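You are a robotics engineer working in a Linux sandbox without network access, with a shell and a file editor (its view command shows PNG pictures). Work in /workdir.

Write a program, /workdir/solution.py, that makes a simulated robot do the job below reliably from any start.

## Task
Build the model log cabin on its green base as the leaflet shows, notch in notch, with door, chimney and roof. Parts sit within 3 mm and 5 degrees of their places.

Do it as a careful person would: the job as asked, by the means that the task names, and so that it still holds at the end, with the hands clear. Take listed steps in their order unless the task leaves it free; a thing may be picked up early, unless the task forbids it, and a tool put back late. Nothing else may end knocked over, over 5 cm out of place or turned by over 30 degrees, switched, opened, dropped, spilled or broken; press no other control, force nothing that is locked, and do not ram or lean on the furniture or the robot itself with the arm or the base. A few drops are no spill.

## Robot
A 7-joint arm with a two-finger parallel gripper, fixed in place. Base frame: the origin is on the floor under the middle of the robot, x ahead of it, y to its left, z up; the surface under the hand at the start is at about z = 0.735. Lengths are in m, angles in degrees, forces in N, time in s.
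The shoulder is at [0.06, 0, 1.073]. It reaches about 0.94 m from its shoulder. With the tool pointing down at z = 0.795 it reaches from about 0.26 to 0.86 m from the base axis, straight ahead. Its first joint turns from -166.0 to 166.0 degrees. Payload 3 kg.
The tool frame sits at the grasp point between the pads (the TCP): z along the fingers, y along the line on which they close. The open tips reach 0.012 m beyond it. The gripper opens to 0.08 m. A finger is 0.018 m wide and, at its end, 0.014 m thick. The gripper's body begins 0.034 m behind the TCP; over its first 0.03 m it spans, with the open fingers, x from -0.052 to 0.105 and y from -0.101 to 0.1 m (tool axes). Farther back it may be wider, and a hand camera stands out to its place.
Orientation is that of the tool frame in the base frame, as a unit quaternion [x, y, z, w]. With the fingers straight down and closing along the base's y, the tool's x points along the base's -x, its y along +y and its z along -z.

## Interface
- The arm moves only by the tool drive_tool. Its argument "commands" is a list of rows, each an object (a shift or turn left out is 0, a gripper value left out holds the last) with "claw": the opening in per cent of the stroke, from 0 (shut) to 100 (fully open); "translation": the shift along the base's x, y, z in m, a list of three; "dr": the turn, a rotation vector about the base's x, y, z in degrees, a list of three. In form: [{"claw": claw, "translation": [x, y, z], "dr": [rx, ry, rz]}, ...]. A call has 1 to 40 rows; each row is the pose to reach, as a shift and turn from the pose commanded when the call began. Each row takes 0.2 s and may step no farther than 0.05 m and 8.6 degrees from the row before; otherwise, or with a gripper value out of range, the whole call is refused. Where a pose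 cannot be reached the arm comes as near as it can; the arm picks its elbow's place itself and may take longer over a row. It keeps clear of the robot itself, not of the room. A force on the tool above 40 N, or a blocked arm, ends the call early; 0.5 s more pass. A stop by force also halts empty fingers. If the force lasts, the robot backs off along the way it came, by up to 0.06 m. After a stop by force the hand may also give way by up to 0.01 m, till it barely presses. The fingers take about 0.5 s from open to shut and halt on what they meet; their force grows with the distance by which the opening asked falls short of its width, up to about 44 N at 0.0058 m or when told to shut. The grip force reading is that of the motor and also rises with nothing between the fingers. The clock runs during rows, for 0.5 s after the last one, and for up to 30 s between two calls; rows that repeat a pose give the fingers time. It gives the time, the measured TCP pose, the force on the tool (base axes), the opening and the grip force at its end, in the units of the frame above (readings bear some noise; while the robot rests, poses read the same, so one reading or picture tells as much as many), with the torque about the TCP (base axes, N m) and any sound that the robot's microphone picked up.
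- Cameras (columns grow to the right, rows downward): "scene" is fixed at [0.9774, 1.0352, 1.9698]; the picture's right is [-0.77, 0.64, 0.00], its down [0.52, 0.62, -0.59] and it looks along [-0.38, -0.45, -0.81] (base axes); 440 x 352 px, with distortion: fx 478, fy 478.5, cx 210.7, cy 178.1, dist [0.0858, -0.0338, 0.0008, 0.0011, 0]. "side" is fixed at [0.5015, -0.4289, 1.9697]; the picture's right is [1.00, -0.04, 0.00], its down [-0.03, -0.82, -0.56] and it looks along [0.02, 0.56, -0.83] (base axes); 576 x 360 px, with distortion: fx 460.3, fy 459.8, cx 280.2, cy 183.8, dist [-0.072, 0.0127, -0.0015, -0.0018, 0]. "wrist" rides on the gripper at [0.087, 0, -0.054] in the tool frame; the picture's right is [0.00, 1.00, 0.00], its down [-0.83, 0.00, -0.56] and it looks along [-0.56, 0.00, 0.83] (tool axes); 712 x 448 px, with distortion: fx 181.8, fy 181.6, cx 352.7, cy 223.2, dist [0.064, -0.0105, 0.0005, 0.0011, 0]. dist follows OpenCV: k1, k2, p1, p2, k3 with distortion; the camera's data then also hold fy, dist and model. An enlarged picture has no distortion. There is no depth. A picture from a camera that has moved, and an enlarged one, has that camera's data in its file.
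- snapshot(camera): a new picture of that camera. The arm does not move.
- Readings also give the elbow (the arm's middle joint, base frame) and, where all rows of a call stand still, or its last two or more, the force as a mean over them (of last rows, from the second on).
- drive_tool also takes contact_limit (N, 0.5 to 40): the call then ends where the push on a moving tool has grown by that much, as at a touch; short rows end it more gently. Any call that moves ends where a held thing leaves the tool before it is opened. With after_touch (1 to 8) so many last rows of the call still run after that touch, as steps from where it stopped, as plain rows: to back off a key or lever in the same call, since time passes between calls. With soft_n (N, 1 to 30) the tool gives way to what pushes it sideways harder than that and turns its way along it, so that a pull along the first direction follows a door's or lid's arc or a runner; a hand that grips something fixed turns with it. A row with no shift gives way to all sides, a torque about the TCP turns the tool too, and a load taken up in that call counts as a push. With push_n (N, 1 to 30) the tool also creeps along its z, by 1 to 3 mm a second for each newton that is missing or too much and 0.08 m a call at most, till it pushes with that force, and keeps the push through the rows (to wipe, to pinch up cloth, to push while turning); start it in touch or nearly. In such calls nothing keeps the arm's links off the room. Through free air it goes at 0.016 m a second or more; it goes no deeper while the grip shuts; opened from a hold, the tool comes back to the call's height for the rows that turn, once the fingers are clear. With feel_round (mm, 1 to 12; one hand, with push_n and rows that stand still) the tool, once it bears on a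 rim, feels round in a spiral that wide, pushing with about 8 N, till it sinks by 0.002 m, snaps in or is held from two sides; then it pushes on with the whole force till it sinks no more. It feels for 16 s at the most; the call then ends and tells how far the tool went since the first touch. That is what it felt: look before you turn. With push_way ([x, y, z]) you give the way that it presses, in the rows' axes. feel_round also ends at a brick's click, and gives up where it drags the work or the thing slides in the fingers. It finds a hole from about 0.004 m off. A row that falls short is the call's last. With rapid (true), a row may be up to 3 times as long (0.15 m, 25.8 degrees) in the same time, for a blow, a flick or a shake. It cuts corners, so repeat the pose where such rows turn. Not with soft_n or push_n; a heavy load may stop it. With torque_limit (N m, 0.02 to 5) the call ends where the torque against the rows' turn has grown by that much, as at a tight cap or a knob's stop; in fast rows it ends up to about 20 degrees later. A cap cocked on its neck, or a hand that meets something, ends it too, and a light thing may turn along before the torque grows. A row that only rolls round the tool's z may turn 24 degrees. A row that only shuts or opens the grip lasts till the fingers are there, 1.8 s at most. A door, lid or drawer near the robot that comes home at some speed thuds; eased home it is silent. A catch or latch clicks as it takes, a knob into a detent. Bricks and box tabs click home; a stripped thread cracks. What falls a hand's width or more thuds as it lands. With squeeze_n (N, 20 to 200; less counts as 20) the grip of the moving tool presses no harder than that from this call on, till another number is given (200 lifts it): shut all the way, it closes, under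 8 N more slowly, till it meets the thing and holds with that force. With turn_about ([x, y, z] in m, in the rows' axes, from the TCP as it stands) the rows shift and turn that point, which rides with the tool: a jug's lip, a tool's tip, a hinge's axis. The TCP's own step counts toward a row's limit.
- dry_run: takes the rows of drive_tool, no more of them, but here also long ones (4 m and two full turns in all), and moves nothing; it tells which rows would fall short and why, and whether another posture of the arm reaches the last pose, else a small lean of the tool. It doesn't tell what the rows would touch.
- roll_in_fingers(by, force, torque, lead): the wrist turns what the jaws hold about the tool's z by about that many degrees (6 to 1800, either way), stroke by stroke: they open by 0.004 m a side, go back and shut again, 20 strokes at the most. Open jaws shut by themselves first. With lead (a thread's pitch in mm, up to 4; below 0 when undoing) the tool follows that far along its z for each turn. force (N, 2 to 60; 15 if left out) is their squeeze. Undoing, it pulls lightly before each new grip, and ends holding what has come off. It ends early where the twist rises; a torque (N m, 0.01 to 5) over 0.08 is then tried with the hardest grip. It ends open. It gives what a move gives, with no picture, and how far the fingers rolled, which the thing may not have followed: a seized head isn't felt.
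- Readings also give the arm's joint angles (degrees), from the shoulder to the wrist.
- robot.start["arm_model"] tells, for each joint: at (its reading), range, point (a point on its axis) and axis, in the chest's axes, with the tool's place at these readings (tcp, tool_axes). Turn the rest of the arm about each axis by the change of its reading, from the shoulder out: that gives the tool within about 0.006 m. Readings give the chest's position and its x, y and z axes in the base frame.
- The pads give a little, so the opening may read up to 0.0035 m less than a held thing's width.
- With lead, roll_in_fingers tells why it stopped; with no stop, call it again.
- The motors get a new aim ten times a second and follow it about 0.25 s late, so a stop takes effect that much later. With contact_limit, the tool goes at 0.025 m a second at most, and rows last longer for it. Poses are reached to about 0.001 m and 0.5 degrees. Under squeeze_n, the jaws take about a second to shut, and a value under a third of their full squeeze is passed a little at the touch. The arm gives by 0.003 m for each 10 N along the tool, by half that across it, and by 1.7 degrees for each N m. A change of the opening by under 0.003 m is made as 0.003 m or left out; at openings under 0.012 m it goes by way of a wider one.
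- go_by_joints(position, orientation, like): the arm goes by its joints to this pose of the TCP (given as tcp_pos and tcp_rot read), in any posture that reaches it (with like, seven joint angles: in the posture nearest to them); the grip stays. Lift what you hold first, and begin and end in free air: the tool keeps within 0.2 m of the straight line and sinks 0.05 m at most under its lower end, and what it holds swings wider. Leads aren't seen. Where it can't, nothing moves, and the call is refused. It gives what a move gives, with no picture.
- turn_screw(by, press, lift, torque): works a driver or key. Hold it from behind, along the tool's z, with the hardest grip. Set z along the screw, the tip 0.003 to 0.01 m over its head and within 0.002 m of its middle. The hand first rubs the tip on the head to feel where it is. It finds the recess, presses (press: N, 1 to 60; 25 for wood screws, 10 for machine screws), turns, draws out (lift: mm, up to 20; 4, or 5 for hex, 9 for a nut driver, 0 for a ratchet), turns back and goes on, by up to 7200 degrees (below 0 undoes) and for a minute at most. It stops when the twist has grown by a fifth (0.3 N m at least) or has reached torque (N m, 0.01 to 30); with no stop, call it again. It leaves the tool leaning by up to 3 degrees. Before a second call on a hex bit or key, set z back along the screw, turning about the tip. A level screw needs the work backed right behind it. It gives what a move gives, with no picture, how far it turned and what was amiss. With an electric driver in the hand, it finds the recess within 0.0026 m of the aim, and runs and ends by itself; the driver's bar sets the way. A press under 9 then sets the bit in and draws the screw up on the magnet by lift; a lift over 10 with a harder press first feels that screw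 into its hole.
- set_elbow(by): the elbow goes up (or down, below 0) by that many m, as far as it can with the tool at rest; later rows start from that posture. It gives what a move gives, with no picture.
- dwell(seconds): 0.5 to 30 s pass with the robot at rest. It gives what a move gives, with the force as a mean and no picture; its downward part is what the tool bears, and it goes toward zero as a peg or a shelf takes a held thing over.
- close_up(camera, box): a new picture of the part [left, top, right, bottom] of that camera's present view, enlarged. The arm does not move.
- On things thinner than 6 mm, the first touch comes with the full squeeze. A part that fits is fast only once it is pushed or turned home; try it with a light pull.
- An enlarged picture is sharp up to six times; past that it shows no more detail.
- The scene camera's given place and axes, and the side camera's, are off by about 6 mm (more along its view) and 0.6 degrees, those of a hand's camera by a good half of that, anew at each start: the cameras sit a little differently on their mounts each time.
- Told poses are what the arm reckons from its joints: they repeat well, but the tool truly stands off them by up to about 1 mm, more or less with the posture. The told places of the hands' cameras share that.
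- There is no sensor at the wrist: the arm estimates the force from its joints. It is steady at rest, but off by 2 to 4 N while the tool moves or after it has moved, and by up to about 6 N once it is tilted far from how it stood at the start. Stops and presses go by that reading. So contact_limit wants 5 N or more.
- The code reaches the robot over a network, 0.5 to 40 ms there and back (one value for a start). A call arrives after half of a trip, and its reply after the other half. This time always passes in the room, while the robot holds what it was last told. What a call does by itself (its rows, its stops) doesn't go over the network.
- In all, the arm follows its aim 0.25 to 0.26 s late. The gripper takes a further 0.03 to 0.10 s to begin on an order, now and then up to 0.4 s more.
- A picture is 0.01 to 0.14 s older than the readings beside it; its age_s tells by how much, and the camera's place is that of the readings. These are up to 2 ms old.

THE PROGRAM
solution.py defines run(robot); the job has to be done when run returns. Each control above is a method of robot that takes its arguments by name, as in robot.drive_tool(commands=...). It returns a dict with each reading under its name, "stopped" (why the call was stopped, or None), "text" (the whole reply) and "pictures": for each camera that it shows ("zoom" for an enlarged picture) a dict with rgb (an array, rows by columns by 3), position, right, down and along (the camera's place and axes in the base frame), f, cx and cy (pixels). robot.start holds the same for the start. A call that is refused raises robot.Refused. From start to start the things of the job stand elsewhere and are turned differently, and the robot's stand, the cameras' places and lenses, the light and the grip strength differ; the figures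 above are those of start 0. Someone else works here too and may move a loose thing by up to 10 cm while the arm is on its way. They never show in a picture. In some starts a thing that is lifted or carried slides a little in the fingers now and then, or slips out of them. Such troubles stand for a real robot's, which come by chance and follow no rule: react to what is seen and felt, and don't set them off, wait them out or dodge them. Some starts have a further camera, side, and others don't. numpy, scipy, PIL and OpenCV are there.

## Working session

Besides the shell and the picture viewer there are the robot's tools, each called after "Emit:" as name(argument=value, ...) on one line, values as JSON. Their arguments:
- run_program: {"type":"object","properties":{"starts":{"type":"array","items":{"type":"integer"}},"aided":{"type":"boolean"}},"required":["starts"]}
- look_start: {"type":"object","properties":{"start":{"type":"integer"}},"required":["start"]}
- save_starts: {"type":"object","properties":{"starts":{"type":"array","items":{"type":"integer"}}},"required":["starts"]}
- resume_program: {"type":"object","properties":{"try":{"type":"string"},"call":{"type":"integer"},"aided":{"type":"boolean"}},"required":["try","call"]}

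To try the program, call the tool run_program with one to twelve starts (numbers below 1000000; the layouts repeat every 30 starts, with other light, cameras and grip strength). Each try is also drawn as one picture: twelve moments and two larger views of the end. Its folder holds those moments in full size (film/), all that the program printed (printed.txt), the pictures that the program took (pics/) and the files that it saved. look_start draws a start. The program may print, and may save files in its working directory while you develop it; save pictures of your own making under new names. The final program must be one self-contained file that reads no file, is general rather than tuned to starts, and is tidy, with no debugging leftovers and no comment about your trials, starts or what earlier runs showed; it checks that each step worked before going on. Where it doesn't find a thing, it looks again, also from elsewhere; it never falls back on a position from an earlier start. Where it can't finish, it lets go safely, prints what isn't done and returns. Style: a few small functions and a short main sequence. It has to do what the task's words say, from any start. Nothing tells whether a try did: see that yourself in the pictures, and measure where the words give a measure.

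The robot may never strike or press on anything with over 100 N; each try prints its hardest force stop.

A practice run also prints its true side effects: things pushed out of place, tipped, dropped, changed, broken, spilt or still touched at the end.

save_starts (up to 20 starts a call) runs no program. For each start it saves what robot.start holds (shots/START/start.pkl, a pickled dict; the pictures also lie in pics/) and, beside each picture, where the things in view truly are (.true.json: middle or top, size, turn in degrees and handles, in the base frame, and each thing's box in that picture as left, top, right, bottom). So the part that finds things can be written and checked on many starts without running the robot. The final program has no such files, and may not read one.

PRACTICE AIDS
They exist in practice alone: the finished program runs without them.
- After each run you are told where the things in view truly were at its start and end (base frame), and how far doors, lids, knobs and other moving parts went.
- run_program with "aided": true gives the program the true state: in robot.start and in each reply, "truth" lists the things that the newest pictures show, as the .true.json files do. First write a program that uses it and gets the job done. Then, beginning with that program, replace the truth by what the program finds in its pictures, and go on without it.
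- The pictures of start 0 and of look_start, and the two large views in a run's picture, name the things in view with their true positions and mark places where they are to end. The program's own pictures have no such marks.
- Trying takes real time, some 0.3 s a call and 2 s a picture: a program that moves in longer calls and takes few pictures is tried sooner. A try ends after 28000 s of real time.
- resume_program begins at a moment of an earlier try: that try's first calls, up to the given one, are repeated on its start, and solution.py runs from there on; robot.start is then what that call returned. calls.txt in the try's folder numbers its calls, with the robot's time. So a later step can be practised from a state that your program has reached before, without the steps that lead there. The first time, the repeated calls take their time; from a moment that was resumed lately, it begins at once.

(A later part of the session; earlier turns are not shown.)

```bash
cd /workdir && cat src/e_site.py src/f_plan.py
```

```text
# ---------------------------------------------------------------- Knowing the table

SLIDES = [(x, z, tilt) for x, z in ((0, 0), (8, 0), (-8, 0), (0, 6)) for tilt in (0, 8, -8)]
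TOPS = {MAT: 9 * MM, BASE: -TABLE * MM}


def measure(shape, guesses, view, others, doubts=(4,), slack=FREE):
    """The likeness and pose of the best fit that starts from one of the guesses, with one of the doubts (mm)."""
    fits = [fit(shape, T, [view], doubt * MM, others, slack) for T in guesses for doubt in doubts]
    score, T = max(((likeness(shape, T, [view], others), T) for T in fits), key=lambda found: found[0])
    if shape in LOGS and score > 0.15:
        T = fit(shape, fit_roll(shape, T, view, range(-90, 90, 5)), [view], MM, others, slack)
        T = fit_roll(shape, T, view, range(-14, 15, 2))
        score = likeness(shape, T, [view], others)
    return score, T


def alike(shape, T):
    """Poses that a part seen roughly at T may truly have."""
    return [T @ pose(x=tilt) for tilt in ((0, -15, 15) if shape is PANEL else (0,))]


def twins(shape, T):
    """The poses in which a part looks just as at T."""
    return [T @ pose(x=x, z=z) for x in (0, 180)[:1 + (shape in LOGS)] for z in (0, 180)]


@functools.cache
def resting_poses(shape):
    return [resting(shape, pose(z=angle) @ rest)
            for rest in RESTS[shape] for angle in range(0, 180 if rest is UPRIGHT else 360, 4)]


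def shadow(shape, T):
    return cv2.convexHull(np.float32(apply(T, shape.corners)[:, :2] / MM))


def overlap(a, b):
    """The share of the smaller of two things that the other covers, seen from above."""
    a, b = shadow(*a), shadow(*b)
    return cv2.intersectConvexConvex(a, b)[0] / min(cv2.contourArea(a), cv2.contourArea(b))


class Site:
    """Where things stand: the base, the mat and the leaflet, the parts built in and the loose ones."""

    def __init__(self, base):
        self.base, self.fixtures, self.built, self.sightings, self.loose = base, [], (), [], []
        self.floor, self.setbacks, self.origin = base[2, 3] + TABLE * MM, 0, None

    @property
    def to_do(self):
        return [step for step in range(len(STEPS)) if step not in self.built]

    @property
    def fixed(self):
        return [(BASE, self.base), *self.fixtures, *[(STEPS[step][0], self.base @ STEPS[step][1]) for step in self.built]]

    def things(self, but=None):
        return self.fixed + [part for part in self.loose if part is not but]

    def ground(self, points):
        """The height of the table, the mat or the base's plate under each point."""
        heights = np.full(len(points), self.floor)
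        for shape, at in self.fixed[::-1]:
            if shape in TOPS:
                local = apply(inv(at), points)[:, :2]
                heights[np.all((local > shape.low[:2]) & (local < shape.high[:2]), axis=1)] = self.floor + TOPS[shape]
        return heights

    def grounded(self, shape, T, view):
        """Slides a pose along the line of sight till the part rests on the ground."""
        points, ray = apply(T, shape.point), (T - view.T)[:3, 3]
        return pose(ray * np.max(self.ground(points) - points[:, 2]) / ray[2]) @ T

    def plausible(self, shape, T):
        """Whether a part could stand at T without being sunk in the table or in a fixed thing."""
        inner = apply(T, shape.inner[::8])
        sunk = [other.distance(apply(inv(at), inner)) < -MM for other, at in self.fixed if other is not MAT]
        return np.mean(np.any([inner[:, 2] < self.floor - 2 * MM, *sunk], axis=0)) < 0.15

    def forget(self, gone):
        self.sightings = [(score, part) for score, part in self.sightings if not gone(part)]
        self.choose()

    def weed(self):
        """Drops the sightings that are poor or were outdone."""
        self.sightings = [(score, part) for score, part in self.sightings if score > 0.33 and self.holds(part)]
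        self.choose()

    def note(self, score, shape, T):
        """Records a sighting and gives the part."""
        self.sightings.append((score, (shape, T)))
        self.choose()
        return self.sightings[-1][1]

    def parts(self, shape):
        """The loose parts of a shape; only those on the base, if there are any."""
        parts = [part for part in self.loose if part[0] is shape]
        return [part for part in parts if self.on_base(part)] or parts

    def on_base(self, part):
        return overlap(part, (BASE, self.base)) > 0.15

    def fills(self, part, seat):
        """Whether a part sits in a seat."""
        return any(near(part[1], twin, 2.5, 4) for twin in twins(part[0], self.base @ seat))

    def holds(self, part):
        return any(part is other for other in self.loose)

    def choose(self):
        """Takes the best sightings that don't share a place as the loose parts."""
        left, self.loose = [STEPS[step][0] for step in self.to_do], []
        for _, part in sorted(self.sightings, key=lambda sighting: -sighting[0]):
            if part[0] in left and all(overlap(part, other) < 0.35 for other in self.loose):
                left.remove(part[0])
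                self.loose.append(part)

    def study(self, view, middle, half):
        """Searches a patch of the table (mm in the cabin's frame) for the parts that are still needed."""
        needed = [STEPS[step][0] for step in self.to_do]
        wanted = [(shape, resting_poses(shape), needed.count(shape) + 9) for shape in NAMES if shape in needed]
        for _, shape, T in search(view, self.base @ shift(*middle, TABLE + 5), np.array(half) * MM, wanted):
            score, T = measure(shape, [self.grounded(shape, T, view)], view, self.fixtures, slack=LYING)
            if score > 0.15 and self.plausible(shape, T):
                T = measure(shape, alike(shape, self.grounded(shape, T, view)), view, self.fixtures, [3], LYING)[1]
                score, T = measure(shape, [self.grounded(shape, T, view)], view, self.fixtures, [2], LYING)
                if shape in (*LOGS, PANEL) or abs(T[2, :3]).max() > 0.985:
                    self.note(score * view.holds(apply(T, shape.point)).mean() ** 3, shape, T)


# ---------------------------------------------------------------- Planning

# By how many mm the fingers may open wider than a part, the best first.
TAKING, LEAVING = np.array([16, 10, 7]), np.array([10, 5])


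def clear(movers, things, floor, margin=1.5 * MM):
    """Whether the moving shapes keep a margin to the things and the table."""
    return (all(apply(T, shape.corners)[:, 2].min() > floor + margin for shape, T in movers)
            and not any(touches(*mover, *thing, margin) for mover in movers for thing in things))


def hand_at(T, gap):
    return [(fingers(round(gap)), T), (PALM, T), (CAMERA, T)]


def arm_clear(arm, joints, things, floor):
    """Whether the forearm and the wrist, taken as a row of balls, keep off the tall things and the table."""
    tool, points, _ = arm.forward(joints)
    balls = np.vstack([np.linspace(points[3], points[4], 6), (tool @ shift(z=-200))[:3, 3]])
    return balls[:, 2].min() > floor + 0.09 and all(
        shape.distance(apply(inv(T), balls)).min() > 0.08 for shape, T in things if shape in (EASEL, CHIMNEY))


@functools.cache
def grips(shape):
    """Every way to hold a part: the tool's poses in the part's frame, the widths held and how awkward each is."""
    rows = [(at @ pose(y=pitch) @ pose(z=side) @ shift(z=-depth), width, risk + depth / 15)
            for at, width, risk in PINCHES[shape] for pitch in range(0, 360, 15) for side in (0, 180) for depth in (4, 8)]
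    return [np.array(column) for column in zip(*rows)]


def strain(arm, shape, T):
    """How awkward tool poses are for the arm; infinite where they lean too far or are plainly out of its reach."""
    lean = np.degrees(np.arccos(np.clip(-T[..., 2, 2], -1, 1)))
    twist = abs(arm.bearings(T)[1] - arm.limits[6].mean())
    stretch = norm((T @ shift(z=-207))[..., :3, 3] - arm.shoulder, axis=-1)
    return np.where((lean < (42 if shape in LOGS else 62)) & (stretch < arm.span), lean / 40 + (twist / np.pi) ** 4, np.inf)


def opening(arm, site, T, gaps, others, own=(), margin=1.5 * MM):
    """The first of the gaps with which the hand has room to come to a pose and to leave it, or None."""
    def room(tool, gap, things=(*own, *others)):
        return clear(hand_at(tool, gap), things, site.floor, margin)

    joints, hover = arm.solve(T) if room(T, gaps[-1]) else None, T @ shift(z=-HOVER)
    if (joints is None or not arm_clear(arm, joints, others, site.floor)
            or any(arm.solve(away, joints) is None for away in (hover, shift(z=LIFT) @ T, shift(z=LIFT) @ hover))
            or not all(room(shift(z=rise) @ T, gaps[-1], others) for rise in (10, 25, LIFT))):
        return None
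    return next((gap for gap in gaps if all(room(T @ shift(z=-back), gap) for back in range(0, HOVER + 1, 10))), None)


def release_gap(arm, site, goal):
    """The gap with which the part in the hand can be let go at a pose, or None."""
    return opening(arm, site, goal @ inv(arm.load[1]), arm.width + LEAVING, site.things(), margin=0)


Plan = collections.namedtuple("Plan", "cost part tool gap grip width")


def choose_grip(arm, site, part, goals):
    """The easiest way to take a part such that it can be set at one of the goals, or None.
    The more setbacks there have been, the more the choice is left to chance."""
    (shape, T), others = part, site.things(part)
    poses, widths, awkward = grips(shape)
    costs = awkward + strain(arm, shape, T @ poses) + strain(arm, shape, np.array(goals)[:, None] @ poses)
    costs += np.random.default_rng(site.setbacks).random(len(poses)) * (site.setbacks // 2) / 2
    taking = functools.cache(lambda k: opening(arm, site, T @ poses[k], widths[k] + TAKING, others, [part]))
    for j, k in zip(*np.unravel_index(np.argsort(costs, axis=None)[:np.isfinite(costs).sum()], costs.shape)):
        if taking(k) and opening(arm, site, goals[j] @ poses[k], widths[k] + LEAVING, others, [(shape, goals[j])]):
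            return Plan(costs[j, k], part, T @ poses[k], taking(k), poses[k], widths[k])
    return None


def free_places(site, shape, rest, count=4):
    """Frames on the mat, well away from the cabin, where a part that rests in this way has most room."""
    mat, outline, places = site.fixtures[0][1], apply(resting(shape, rest), shape.point[::10]), []
    others = cKDTree(np.vstack([apply(T, other.point[::4])[:, :2] for other, T in site.things() if other is not MAT]))
    for way in (UPRIGHT, CROSSWISE):
        room = (MAT.high - abs(apply(way, outline)).max(0))[:2] / MM - 15
        for x, y in itertools.product(*(np.linspace(-r, r, int(r / 5) + 1) for r in room)):
            T = mat @ shift(x, y, 9) @ way
            if abs((inv(site.base) @ T)[0, 3]) > 225 * MM:
                places.append((others.query(apply(T, outline)[:, :2])[0].min(), T))
    chosen = []
    for room, T in sorted(places, key=lambda place: -place[0]):
        if room > 15 * MM and len(chosen) < count and not any(near(T, other, 60, 45) for other in chosen):
            chosen.append(T)
    return [T @ pose(z=half_turn) @ resting(shape, rest) for T in chosen for half_turn in (0, 180)[:1 + (rest is not UPRIGHT)]]


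def seatings(site, shape, seat):
    """Lists of poses in which a part may be let go into its seat, the best first. Where the arm cannot lean
    enough, a panel is set on its upper edge and tips on to the slope, and a log is laid in still rolled."""
    T = site.base @ seat
    if shape is PANEL:
        return [twins(shape, T @ shift(y=35 + tilt / 14) @ pose(x=-tilt) @ shift(y=-35)) for tilt in (0, 7, 14, 21)]
    rolls = np.array([0, 15, 30, 45, 60] if shape in LOGS else [0])
    rises = shape.high[1] * (np.cos(np.radians(60 - rolls)) - 0.5)
    return [[twin for x in {roll, -roll} for twin in twins(shape, T @ pose((0, 0, rise), x=x))]
            for roll, rise in zip(rolls, rises)]


def destinations(arm, site, shape, seat):
    """Lists of poses to bring a part to, the best first: its seat, else a free place on the mat from which
    it can be seated."""
    seats = [] if seat is None else seatings(site, shape, seat)
    yield from seats
    for rest in RESTS[shape]:
        places = [place for place in free_places(site, shape, rest)
                  if not seats or any(choose_grip(arm, site, (shape, place), goals) for goals in seats[:4])]
        for roll in range(0, 91 if shape in LOGS else 1, 15) if places else ():
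            yield [twin for place in places for x in {roll, -roll} for twin in twins(shape, place @ pose(x=x))]


def choose_part(arm, site, parts, seat):
    """The plan for that one of the like parts which is easiest to bring nearer to the seat."""
    for goals in destinations(arm, site, parts[0][0], seat):
        plans = [plan for part in parts if (plan := choose_grip(arm, site, part, goals))]
        if plans:
            return min(plans, key=lambda plan: plan.cost)
    raise Trouble(f"no {NAMES[parts[0][0]]} can be gripped")


def choose_goal(arm, site, seat):
    """The best pose to which the part in the hand can be brought."""
    shape, held = arm.load
    for goals in destinations(arm, site, shape, seat):
        costs = strain(arm, None, np.array(goals) @ inv(held))
        for k in np.argsort(costs)[:np.isfinite(costs).sum()]:
            if release_gap(arm, site, goals[k]):
                return goals[k]
    raise Trouble(f"there is no place for the {NAMES[shape]}")


def hemmed_in(site, part, things):
    """Whether these things leave the hand no room straight over a part's middle."""
    poses, widths, awkward = grips(part[0])
    tools = part[1] @ poses
    plain = np.flatnonzero((tools[:, 2, 2] < -0.97) & (awkward < 0.6))
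    return len(plain) and not any(clear(hand_at(tools[k], widths[k] + 10), things, site.floor) for k in plain)


def find_route(arm, site, goal):
    """A free way for the hand and its load: straight up, across by the joints and straight down.
    Gives the pose at the top and the joint angles at the corners of the crossing."""
    things, last = site.things(), arm.solve(goal)

    def free(joints):
        T = arm.forward(joints)[0]
        movers = hand_at(T, arm.gap) + ([(arm.load[0], T @ arm.load[1])] if arm.load else [])
        return clear(movers, things, site.floor, 10 * MM) and arm_clear(arm, joints, things, site.floor)

    def crossing(a, b):
        span = norm((arm.forward(a)[0] - arm.forward(b)[0])[:3, 3]) + 0.12 * abs(a - b).max()
        return all(map(free, np.linspace(a, b, int(span / 0.015) + 2)))

    def drawn_in(T, by):
        return pose(by * unit((arm.shoulder - T[:3, 3]) * [1, 1, 0])) @ T

    for rise, back in itertools.product((0, 0.02, 0.04, 0.07, 0.11, 0.16, 0.24, 0.33), (0, 0.06, 0.15)):
        height = min(max(arm.T[2, 3], goal[2, 3]), site.floor + 0.2) + rise
        up, down = (pose((0, 0, max(0, height - T[2, 3]))) @ T for T in (arm.T, goal))
        corners = [arm.solve(up, arm.joints), *[arm.solve(drawn_in(T, back)) for T in (up, down) if back],
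                   last, arm.solve(down, last)]
        if all(joints is not None for joints in corners):
            del corners[-2]
            if all(map(crossing, corners, corners[1:])):
                return up, corners
    raise Trouble("there is no free way")


def travel(arm, site, goal):
    """Takes the hand to a pose by a free way."""
    if not near(arm.T, goal, 20, 8):
        up, corners = find_route(arm, site, goal)
        if not near(arm.T, up, 3, 1):
            arm.move(up)
        for a, b in zip(corners, corners[1:]):
            span = norm((arm.forward(a)[0] - arm.forward(b)[0])[:3, 3])
            for joints in np.linspace(a, b, int(span / 0.25) + 2)[1:]:
                arm.swing(joints)
    if not near(arm.T, goal, 3, 1):
        arm.move(goal)


def overlook(arm, site, point, height, yaw):
    """Brings the hand about that high over a point, with the camera looking toward the yaw."""
    outward = unit((point - arm.shoulder) * [1, 1, 0])
    for back, rise in itertools.product((0, 0.06, -0.06, 0.12, 0.18, 0.25), (0, 0.08, 0.16)):
        T = pose(point - back * outward + (0, 0, height + rise), y=180, z=yaw)
        if arm.solve(T) is not None and clear(hand_at(T, arm.gap), site.things(), site.floor, 20 * MM):
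            return travel(arm, site, T)
    raise Trouble("a place cannot be looked at")
```

```bash
cd /workdir && cat src/g_job.py src/z_debug.py
```

```text
# ---------------------------------------------------------------- Finding the things

def yaw_of(T):
    return np.degrees(np.arctan2(T[1, 0], T[0, 0]))


def patch(frame, middle, half, top=0):
    """The corners of a patch of the table, given in mm."""
    return apply(frame @ shift(*middle), block((-half[0], half[0]), (-half[1], half[1]), (TABLE, top)))


def base_candidates(arm, view, ground, half):
    found = search(view, ground, half, [(BASE, [pose(z=yaw) for yaw in range(0, 360, 3)], 3)])
    return [T for _, _, T in found]


def find_base(arm):
    """Finds the base in the scene camera, or else in a sweep of the hand, and checks it from above."""
    level = pose((0, 0, SURFACE - TABLE * MM))
    arm.move(pose((0, 0, max(0, level[2, 3] + HIGH - arm.T[2, 3]))) @ arm.T)
    height, width = arm.robot.start["pictures"]["scene"]["rgb"].shape[:2]
    scene = View(arm.robot.close_up(camera="scene", box=[0, 0, width - 1, height - 1])["pictures"]["zoom"])
    places = [T @ shift(y=-90) @ CROSSWISE for T in base_candidates(arm, scene, level @ shift(x=400), (0.5, 0.8))]
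    for place in places + [level @ pose(z=heading) @ shift(x=450) for heading in (45, 0, -45, 90, -90)]:
        with contextlib.suppress(Trouble):
            overlook(arm, Site(level), place[:3, 3], HIGH, yaw_of(place))
            view = arm.look(patch(place, (90, 0), (250, 300)))
            guesses = base_candidates(arm, view, place @ shift(x=90), (0.22, 0.25))
            score, base = measure(BASE, guesses or [place], view, (), [6], (0.05, 0.05, 0.02, 1e-4, 1e-4, 0.5))
            if score > 0.3:
                return base
    raise Trouble("the base is not in sight")


def survey_views(arm, site, y=-90, turned=90):
    """Views of the whole table in patches, each with its middle and its half sizes."""
    views = []
    for x in (-340, 340, 0):
        overlook(arm, site, (site.base @ shift(x, y))[:3, 3], HIGH, yaw_of(site.base) + turned)
        for middle in ((x, -140), (x, 110)):
            views.append((arm.look(patch(site.base, middle, (300, 180), 60 if x or middle[1] < 0 else 260)), middle, (300, 160)))
    return views


def find_fixtures(site, views):
    """Finds the mat and the leaflet."""
    poses = [pose(z=yaw) for yaw in np.arange(-24, 25, 1.5)]
    found = search(views[-1], site.base @ shift(0, 170, TABLE), (0.25, 0.12), [(LEAFLET, poses, 8)])
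    fits = [fit(LEAFLET, T, views, 6 * MM, slack=LEVEL) for _, _, T in found]
    leaflet = max(fits, key=lambda T: likeness(LEAFLET, T, views), default=None)
    if leaflet is None or likeness(LEAFLET, leaflet, views) < 0.3:
        raise Trouble("the leaflet is not in sight")
    mat = fit(MAT, site.base @ shift(12, -49, TABLE), views, 12 * MM, [(BASE, site.base)], LEVEL)
    site.fixtures = [(MAT, mat), (EASEL, leaflet)]


def feel_base(arm, site):
    """Touches the base with the fingertips. Gives how much higher it is than it looked."""
    touch = site.base @ shift(z=12) @ pose(y=180, z=90)
    arm.open(0)
    travel(arm, site, shift(z=20) @ touch)
    if not arm.reach(shift(z=-18) @ touch, stride=0.002, contact_limit=6):
        raise Trouble("the base was not felt")
    rise = pose((0, 0, (arm.T - touch)[2, 3]))
    arm.move(shift(z=HOVER) @ arm.T)
    return rise


def set_up(arm):
    """Finds the base, calibrates the hand camera on it and finds everything else."""
    site = Site(find_base(arm))
    patches = survey_views(arm, site)
    views = [view for view, _, _ in patches]
    find_fixtures(site, views)
    close = []
    for yaw in (0, 180, 90):
        travel(arm, site, site.base @ shift(13, -30, 170) @ pose(y=180, z=yaw) @ shift(x=-30))
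        close.append(arm.look(apply(site.base, BASE.corners)))
    arm.mount, site.base = calibrate(site.base, views + close)
    rise = feel_base(arm, site)
    arm.mount, site = arm.mount @ inv(close[0].T) @ rise @ close[0].T, Site(rise @ site.base)
    for view in views:
        view.T = rise @ view.T
    find_fixtures(site, views)
    for found in patches[:-1]:
        site.study(*found)
    confirm(arm, site)
    return site


def survey(arm, site, attempt):
    """Searches the whole table anew, at each attempt from elsewhere."""
    patches = survey_views(arm, site, *[(-90, 90), (-40, 0), (-40, 180)][attempt % 3])
    site.forget(lambda part: True)
    for found in patches[:-1]:
        site.study(*found)
    confirm(arm, site)


def look_around(arm, site, point, half=150, turned=0):
    """Looks closely at the table round a point, and replaces what was known of the parts there."""
    heading = np.degrees(np.arctan2(*(point - arm.shoulder)[1::-1]))
    middle = apply(inv(site.base), point)[:2] / MM
    overlook(arm, site, (site.base @ shift(*middle))[:3, 3], 0.11 + half * MM, heading + turned)
    view = arm.look(patch(site.base, middle, (half + 70, half + 70), 40))
    site.forget(lambda part: np.all(abs(apply(inv(site.base) @ part[1], part[0].middle)[:2] / MM - middle) < half - 10))
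    site.study(view, middle, (half, half))


def confirm(arm, site):
    """Takes a closer look at the parts that were seen only poorly."""
    visited = []
    for _ in range(8):
        places = [part[1][:3, 3] for score, part in site.sightings if score < 0.52 and site.holds(part)]
        places = [place for place in places if all(norm(place - other) > 0.04 for other in visited)]
        if not places:
            break
        visited.append(places[0])
        site.forget(lambda part: norm(part[1][:3, 3] - places[0]) < 0.02)
        with contextlib.suppress(Trouble):
            look_around(arm, site, places[0], 60)
    site.weed()


# ---------------------------------------------------------------- Building

def sight(arm, site, part):
    """Measures a loose part from where the hand is. Gives the part."""
    shape, T = part
    view = arm.look(apply(T, shape.corners))
    score, seen = measure(shape, alike(shape, T), view, site.things(part), (1.5, 4))
    log("sight", shape, score, seen, view)
    site.forget(lambda other: other is part)
    if score < 0.4:
        raise Trouble(f"the {NAMES[shape]} is not where it was")
    return site.note(score + 0.3, shape, seen)


def measure_load(arm, view):
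    """Measures how the part lies in the fingers."""
    shape, held = arm.load
    score, T = measure(shape, [arm.T @ held], view, (), (0.6, 1.5, 3))
    if score < 0.5:
        slid = [arm.T @ shift(x=x, z=z) @ pose(y=tilt) @ held for x, z, tilt in SLIDES]
        score, T = measure(shape, [*slid, *alike(shape, T)], view, (), (1, 4))
    log("load", shape, score, T, view, inv(arm.T) @ T @ inv(held))
    if score < 0.3:
        raise Trouble(f"the {NAMES[shape]} does not show in the fingers")
    arm.load = shape, inv(arm.T) @ T


def measure_cabin(site, view, part):
    """Measures where the cabin stands, in a view that this part hides some of."""
    score, base = measure(cabin(site.built), [site.base], view, [part], [2], STEADY)
    log("base", BASE, score, base, view, inv(site.base) @ base)
    if score > 0.25:
        site.base = base


def take(arm, site, parts, seat):
    """Picks up the handiest of some like parts, after a look at it from just above."""
    plan = choose_part(arm, site, parts, seat)
    shape = plan.part[0]
    for _ in range(3):
        arm.open(plan.gap)
        travel(arm, site, plan.tool @ shift(z=-HOVER))
        part = sight(arm, site, plan.part)
        if near(part[1], plan.part[1], 2, 2):
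            break
        plan = choose_part(arm, site, [part], seat)
        if near(arm.T, plan.tool @ shift(z=-HOVER), 10, 8):
            arm.open(plan.gap)
            break
    else:
        raise Trouble(f"the {NAMES[shape]} does not stay put")
    tool = part[1] @ inv(plan.part[1]) @ plan.tool
    log("take", shape, plan.cost, tool, None, plan.grip)
    arm.move(tool @ shift(z=-35))
    arm.move(tool, contact_limit=8)
    site.forget(lambda other: other is part)
    site.origin = tool
    arm.grip(shape, inv(plan.grip), plan.width)
    arm.move(shift(z=LIFT) @ arm.T)
    measure_load(arm, arm.look(apply(arm.T @ arm.load[1], shape.corners)))


def line_up(arm, site, goal):
    """Brings the part in the hand just over a pose (in the cabin's frame), by sight of both.
    Gives the tool's pose that puts it there and the gap with which to let go."""
    shape = arm.load[0]
    travel(arm, site, shift(z=25) @ site.base @ goal @ inv(arm.load[1]))
    for _ in range(4):
        view = arm.look(np.vstack([apply(arm.T @ arm.load[1], shape.corners), apply(site.base, BASE.corners)]))
        measure_load(arm, view)
        measure_cabin(site, view, (shape, arm.T @ arm.load[1]))
        tool, gap = site.base @ goal @ inv(arm.load[1]), release_gap(arm, site, site.base @ goal)
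        if not gap:
            raise Trouble(f"the fingers have no room to set the {NAMES[shape]} down")
        steady = near(arm.T, shift(z=25) @ tool, 3, 1.5)
        arm.move(shift(z=15 if steady else 25) @ tool)
        if steady:
            return tool, gap
    raise Trouble(f"the {NAMES[shape]} does not hold still in the fingers")


def set_down(arm, site, seat):
    """Lowers the part in the hand into the seat, or else on to the mat, lets it go and looks where it lies."""
    shape, goal = arm.load[0], inv(site.base) @ choose_goal(arm, site, seat)
    tool, gap = line_up(arm, site, goal)
    stopped = arm.reach(shift(z=6) @ tool, contact_limit=6) or arm.reach(tool, stride=0.002, contact_limit=6)
    log("down", shape, stopped, arm.T @ arm.load[1], None, inv(tool) @ arm.T)
    if (arm.T - tool)[2, 3] > 2.5 * MM:
        raise Trouble(f"the {NAMES[shape]} does not go down")
    arm.release(gap)
    arm.move(arm.T @ shift(z=-HOVER))
    view = arm.look(np.vstack([apply(site.base @ goal, shape.corners), apply(site.base, BASE.corners)]))
    measure_cabin(site, view, (shape, site.base @ goal))
    score, T = measure(shape, alike(shape, site.base @ goal), view, site.fixed, (1.5, 4))
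    log("seated", shape, score, T, view, inv(site.base @ goal) @ T)
    if score < 0.4:
        raise Trouble(f"the {NAMES[shape]} is not where it was let go")
    site.note(score + 0.3, shape, T)


def put_back(arm, site):
    """Lowers the part in the hand by feel to where it was taken from, and lets it go."""
    travel(arm, site, shift(z=LIFT) @ site.origin)
    arm.reach(site.origin, stride=0.004, contact_limit=6)
    arm.release(arm.width + LEAVING[0])


def recover(arm, site):
    """Backs off after a failed step, at every other one puts the part back, and looks at what lies under the hand."""
    arm.reach(arm.T)
    if arm.load:
        arm.reach(shift(z=LIFT if arm.T[2, 3] < site.floor + 0.25 else 0) @ arm.T)
        if site.setbacks % 2 == 0:
            put_back(arm, site)
    if not arm.load and arm.T[2, 3] < site.floor + HIGH:
        point = arm.T[:3, 3]
        arm.open(min(arm.gap + 8, 80))
        arm.reach(arm.T @ shift(z=-HOVER))
        look_around(arm, site, point)
        site.weed()


def in_the_way(site, shape, seat):
    """The loose parts that lie on the base, or that the hand could no longer get at once this seat is filled."""
    return [part for part in site.loose if site.on_base(part) and part[0] is not shape
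            or hemmed_in(site, part, [*site.fixed, (shape, site.base @ seat)]) and not hemmed_in(site, part, site.fixed)]


def advance(arm, site, shape, seat, attempt):
    """Makes one move toward filling a seat: clears a part out of the way, or brings one nearer to the seat."""
    if not arm.load:
        if not site.parts(shape) or attempt % 5 == 4:
            survey(arm, site, attempt)
        if not site.parts(shape):
            raise Trouble(f"no {NAMES[shape]} is in sight")
        parts = attempt < 3 and in_the_way(site, shape, seat)[:1] or site.parts(shape)
        take(arm, site, parts, seat if parts[0][0] is shape else None)
    set_down(arm, site, seat if arm.load[0] is shape else None)


def build_in(arm, site, step):
    """Works at one of the leaflet's steps till its part is seen in its seat."""
    shape, seat = STEPS[step]
    site.setbacks = 0
    for attempt in range(14):
        try:
            advance(arm, site, shape, seat, attempt)
        except Trouble as trouble:
            print(f"Trying again: {trouble}")
            site.setbacks += 1
            with contextlib.suppress(Trouble):
                recover(arm, site)
        if any(site.fills(part, seat) for part in site.parts(shape)):
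            site.built += (step,)
            return site.forget(lambda part: site.fills(part, seat))
    raise Trouble(f"the {NAMES[shape]} could not be seated")


def build(arm, site):
    while site.to_do:
        build_in(arm, site, site.to_do[0])


def run(robot):
    arm = Arm(robot)
    site = set_up(arm)
    log("setup", BASE, 0, site.base, None, arm.mount, site)
    try:
        build(arm, site)
    except Trouble as trouble:
        print(f"Not done: {trouble}")
    arm.reach(shift(z=100) @ arm.T)


import pickle as _pickle
_S = {"n": 0, "log": [], "calls": 0, "snaps": []}
_np = np.set_printoptions(suppress=True, linewidth=200)
_KEY = {globals()[k]: k for k in "BASE MAT LEAFLET EASEL LONG SHORT RIDGE GABLE PANEL DOOR CHIMNEY".split()}


def _show(T):
    import warnings
    warnings.simplefilter("ignore")
    return np.r_[T[:3, 3] * 1e3, Rotation.from_matrix(T[:3, :3]).as_euler("xyz", degrees=True)].round(1)


def _say(*words):
    with open("log.txt", "a") as f:
        print(f"c{_S['calls']}", *words, file=f)


def log(tag, shape, score, T, view=None, extra=None, site=None):
    if site:
        _S["B"] = site.base
        for sc, part in site.sightings:
            if site.holds(part):
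                _say("   ", NAMES[part[0]], round(sc, 2), _show(inv(site.base) @ part[1]))
    B = np.eye(4) if site or "B" not in _S else _S["B"]
    _say(tag, NAMES.get(shape, ""), round(score, 2) if isinstance(score, float) else str(score)[:40], _show(inv(B) @ T),
         "" if extra is None else _show(extra), "" if view is None else f"pic{view.number}")
    if view is not None:
        _S["log"].append((tag, _KEY[shape], T, view.number, view.T))
        _pickle.dump(_S["log"], open("log.pkl", "wb"))


_init, _print, _build_in, _run = View.__init__, print, build_in, run


def print(*a, **k):
    if "file" not in k:
        _say(*a)
    _print(*a, **k)


def _counted(self, *a, **k):
    _init(self, *a, **k)
    self.number = _S["n"]
    _S["n"] += 1


View.__init__ = _counted


def build_in(arm, site, step):
    _S["snaps"].append(dict(calls=_S["calls"], what='make room', base=site.base, mount=arm.mount, eye=arm.eye, built=len(site.built),
                            lens={k: v for k, v in arm.lens.items() if k != "rgb"}, size=arm.lens["rgb"].shape,
                            start={k: arm.robot.start[k] for k in ("arm_model", "chest position") if k in arm.robot.start},
                            T=arm.T, joints=arm.joints, gap=arm.gap,
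                            fixtures=[(_KEY[s], T) for s, T in site.fixtures],
                            loose=[(sc, _KEY[p[0]], p[1]) for sc, p in site.sightings if site.holds(p)]))
    _pickle.dump(_S["snaps"], open("snaps.pkl", "wb"))
    _build_in(arm, site, step)


class _Robot:
    def __init__(self, robot):
        self._r, self.start, self.Refused = robot, robot.start, robot.Refused

    def __getattr__(self, name):
        def call(**k):
            _S["calls"] += 1
            reply = getattr(self._r, name)(**k)
            if reply.get("stopped") or "sound" in reply["text"].lower():
                _say("  !", name, str(reply.get("stopped"))[:70], reply.get("contact_force"), reply.get("finger_gap"),
                     [line[:80] for line in reply["text"].splitlines() if "sound" in line.lower()])
            return reply
        return call


def _restore(robot, snap):
    robot.start = dict(robot.start, **snap["start"], pictures={"wrist": dict(snap["lens"], rgb=np.zeros(snap["size"]))})
    arm = Arm(robot)
    arm.eye, arm.mount = snap["eye"], snap["mount"]
    site = Site(snap["base"])
    site.fixtures, site.built = [(globals()[k], T) for k, T in snap["fixtures"]], tuple(range(snap["built"]))
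    for sc, k, T in snap["loose"]:
        site.note(sc, globals()[k], T)
    _S["B"], _S["calls"] = site.base, snap["calls"]
    return arm, site


def run(robot):
    _run(_Robot(robot))
```

```bash
cd /workdir && cat lib.py t11.py t15.py mkres.py ed.py ov.py mk.sh; ls runs | tr '\n' ' '
```

```text
import sys,time,glob,os,pickle,warnings; warnings.simplefilter('ignore')
for f in sorted(glob.glob('/workdir/src/*.py')): exec(compile(open(f).read(),f,'exec'))
from dv import load; from mont import mont; from truthlib import truth
np.set_printoptions(suppress=True,linewidth=200)
NAME={globals()[k]:k for k in 'BASE MAT LEAFLET EASEL LONG SHORT RIDGE GABLE PANEL DOOR CHIMNEY PALM CAMERA'.split()}
KIND={'long toy log':LONG,'short toy log':SHORT,'toy gable':GABLE,'toy roof panel':PANEL,'toy ridge pole':RIDGE,'toy chimney':CHIMNEY}
def show(T): return np.r_[T[:3,3]*1e3,Rotation.from_matrix(T[:3,:3]).as_euler('xyz',degrees=True)].round(1)
def start(s): return pickle.load(open(f'/workdir/shots/{s%30}/start.pkl','rb'))
def wrist_view(p,s,mount=np.eye(4),gap=80):
    st=start(s); T=pose(st['tcp_pos']); T[:3,:3]=Rotation.from_quat(st['tcp_rot']).as_matrix()
    tool=camera_pose(p)@inv(inv(T)@camera_pose(st['pictures']['wrist']))
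    v=View(p,mount,[(fingers(gap),tool),(PALM,tool@shift(z=-2))]); v.rgb=p['rgb']; v.tool=tool; return v
def draw(v,items,s=1,im=None,col=(255,255,0)):
    if im is None: im=cv2.resize(v.rgb[:,:,::-1],None,fx=s,fy=s,interpolation=cv2.INTER_CUBIC)
    for shape,T in items:
        i=v.visible(shape,T,[o for o in items if o[1] is not T])
        for p in v.project(apply(T,shape.point[i]))[0]: cv2.circle(im,tuple(np.round(((p+.5)*s-.5)*8).astype(int)),6,col,-1,cv2.LINE_AA,3)
    return im
def zooms(run): return [load(f) for f in sorted(glob.glob(f'/workdir/runs/{run}/pics/*zoom.png'))]
def truebase(s):
    b=[t for t in truth(s%30) if 'base' in t['name']][0]
    return pose((*b['centre'][:2],.762),z=b['yaw'])@pose((-.0135,0,0))

def getsite(s):
    f=sorted(glob.glob(f'/workdir/runs/*_start{s}/snaps.pkl')); f=[x for x in f if pickle.load(open(x,'rb'))[0]['built']==0]
    if not f: return pickle.load(open(f'/workdir/tmp/site_{s}.pkl','rb'))
    n=pickle.load(open(f[-1],'rb'))[0]; return n['base'],n['fixtures'],[(k,T) for _,k,T in n['loose']]
exec(open('lib.py').read())
for run in sys.argv[1:]:
    s=int(run.split('start')[1]); F=sorted(glob.glob(f'runs/{run}/pics/*zoom.png'))
    if run[:3]=='010': P=[load(f) for f in F[1:7]]; m,B=np.load(f'tmp/mount_{s}.npy')
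    else: P=[load(f) for f in F[2:8]]; n=pickle.load(open(f'runs/{run}/snaps.pkl','rb'))[0]; m,B=n['mount'],n['base']
    V=[wrist_view(p,s,m) for p in P]; t0=time.time()
    S=Site(B); find_fixtures(S,V)
    for v,xy in zip(V,[(-340,-140),(-340,110),(340,-140),(340,110),(0,-140)]): S.study(v,xy,(300,160))
    out=[f'== {s} {len(S.loose)} {len(S.sightings)} {time.time()-t0:.0f}s']
    for lk,part in S.sightings:
        if any(part is p for p in S.loose):
            sh,T=part; c=apply(T,sh.middle); tr=[np.array(t['centre']) for t in truth(s%30) if KIND.get(t['name']) is sh]
            e=(min([c-x for x in tr],key=norm)*1e3).round(1) if tr else [0]
            if norm(e)>3 or lk<.5 or sh in LOGS and abs(T[2,1])>.25: out.append(f" {NAME[sh]} {lk:.2f} {show(inv(B)@T)} {e}")
    print('\n'.join(out))
    pickle.dump((B,[(NAME[a],b) for a,b in S.fixtures],[(NAME[a],b) for a,b in S.loose]),open(f'tmp/site_{s}.pkl','wb'))
exec(open('lib.py').read())
class R: pass
for s in sys.argv[1:]:
    B,fx,lo=getsite(s); S=Site(B); S.fixtures=[(globals()[a],b) for a,b in fx]; s=int(s)
    for a,b in lo: S.note(1,globals()[a],b)
    r=R(); r.start=start(s); arm=Arm(r); print('==',s)
    lean=lambda T: round(np.degrees(np.arccos(-T[2,2])))
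    for shape,seat in STEPS:
        t0=time.time()
        for part in in_the_way(S,shape,seat):
            plan=choose_part(arm,S,[part],None); S.forget(lambda p:p is plan.part); arm.load=part[0],inv(plan.grip); arm.width=plan.width
            goal=choose_goal(arm,S,None); S.note(1,part[0],goal); print('room',len(S.built),NAME[part[0]],show(inv(B)@part[1]),show(inv(B)@goal),f'{time.time()-t0:.1f}s')
        if not S.parts(shape): print('!!! missing',NAME[shape]); S.built+=(len(S.built),); continue
        for n in range(6):
            t0=time.time()
            try: plan=choose_part(arm,S,S.parts(shape),seat)
            except Trouble as e: print('!!!',NAME[shape],e,[show(inv(B)@p[1]) for p in S.loose if p[0] is shape]); S.forget(lambda p:p is [q for q in S.loose if q[0] is shape][0]); break
            S.forget(lambda p:p is plan.part); arm.load=shape,inv(plan.grip); arm.gap=plan.width-.6; arm.width=plan.width
            try: goal=choose_goal(arm,S,seat)
            except Trouble as e: print('!!!',e); break
            direct=norm((goal-B@seat)[:3,3])<.02
            arm.T=shift(z=LIFT)@plan.tool; arm.joints=arm.solve(arm.T)
            try: up,c=find_route(arm,S,shift(z=25)@goal@plan.grip); route=(round((up-arm.T)[2,3]*1e3),len(c))
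            except Trouble as e: route='NO ROUTE'
            if not direct or lean(plan.tool)>5 or time.time()-t0>4 or route=='NO ROUTE' or len(sys.argv)==2: print(NAME[shape],show(inv(B)@plan.part[1]),'lean',lean(plan.tool),lean(goal@plan.grip),plan.gap,show(plan.grip),'' if direct else show(inv(B)@goal),route,f'{time.time()-t0:.1f}s')
            if direct: break
            S.note(1,shape,S.grounded(shape,goal,type('V',(),{'T':shift(z=9999)@goal})))
        S.built+=(len(S.built),)
# mkres.py RUN CALLS [exp.py]: solution.py that resumes at the snapshot taken at that call; no CALLS lists them
import sys,pickle,glob,base64
run=sys.argv[1]; snaps=pickle.load(open(f'runs/{run}/snaps.pkl','rb'))
if len(sys.argv)==2: print([(s['calls'],s['built']) for s in snaps if s['what']=='make room']); sys.exit()
snap=[s for s in snaps if s['calls']<=int(sys.argv[2])][-1]
src=''.join(open(f).read() for f in sorted(glob.glob('src/*.py')))
src+=f'\n\nimport base64\n_SNAP=_pickle.loads(base64.b64decode({base64.b64encode(pickle.dumps(snap))!r}))\n'
src+=open(sys.argv[3]).read() if len(sys.argv)>3 else '''
def run(robot):
    arm, site = _restore(_Robot(robot), _SNAP)
    build(arm, site)
'''
open('solution.py','w').write(src); print(snap['calls'],snap['built'])
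def sub(p,*pairs):
    p='/workdir/src/'+p+'.py'; s=open(p).read()
    for a,b in pairs:
        assert a in s,(p,a)
        s=s.replace(a,b)
    open(p,'w').write(s)
def between(p,a,b,new):
    p='/workdir/src/'+p+'.py'; s=open(p).read(); i=s.index(a); j=s.index(b,i) if b else len(s); open(p,'w').write(s[:i]+new+s[j:])
# ov.py RUN picN... : overlay logged fits
exec(open('lib.py').read())
run=sys.argv[1]; s=int(run.split('start')[1]); L=pickle.load(open(f'runs/{run}/log.pkl','rb')); files=sorted(glob.glob(f'runs/{run}/pics/*zoom.png'))
ims=[]
for n in map(int,[a for a in sys.argv[2:] if a.isdigit()]):
    p=load(files[n]); v=View(p); v.rgb=p['rgb']; items=[]
    for tag,k,T,m,VT in L:
        if m==n: v.T=VT; items.append((globals()[k],T))
    im=draw(v,items if 'raw' not in sys.argv else [],1); cv2.putText(im,str(n),(5,20),0,.7,(255,255,255),2); ims.append(im)
W=1500; k=1 if len(ims)==1 else 2 if len(ims)<5 else 3; w=W//k
ims=[cv2.resize(i,None,fx=min(w/i.shape[1],w*.8/i.shape[0]),fy=min(w/i.shape[1],w*.8/i.shape[0]),interpolation=cv2.INTER_AREA) for i in ims]
h=max(i.shape[0] for i in ims); out=np.zeros((h*-(-len(ims)//k),W,3),np.uint8)
for n,i in enumerate(ims): out[n//k*h:n//k*h+i.shape[0],n%k*w:n%k*w+i.shape[1]]=i
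cv2.imwrite('tmp/ov.png',out)
cat /workdir/src/*.py > /workdir/solution.py
003_start1 004_start3 005_start3 006_start3 007_start3 008_start3 009_start3 010_start0 010_start1 010_start10 010_start12 010_start16 010_start18 010_start22 010_start24 010_start26 010_start7 011_start0 012_start0 013_start0 014_start0 015_start0 016_start0 016_start16 017_start0 017_start1 017_start10 017_start12 018_start0 019_start0 020_start0 021_start0 022_start0 023_start0 024_start0 025_start0 
```

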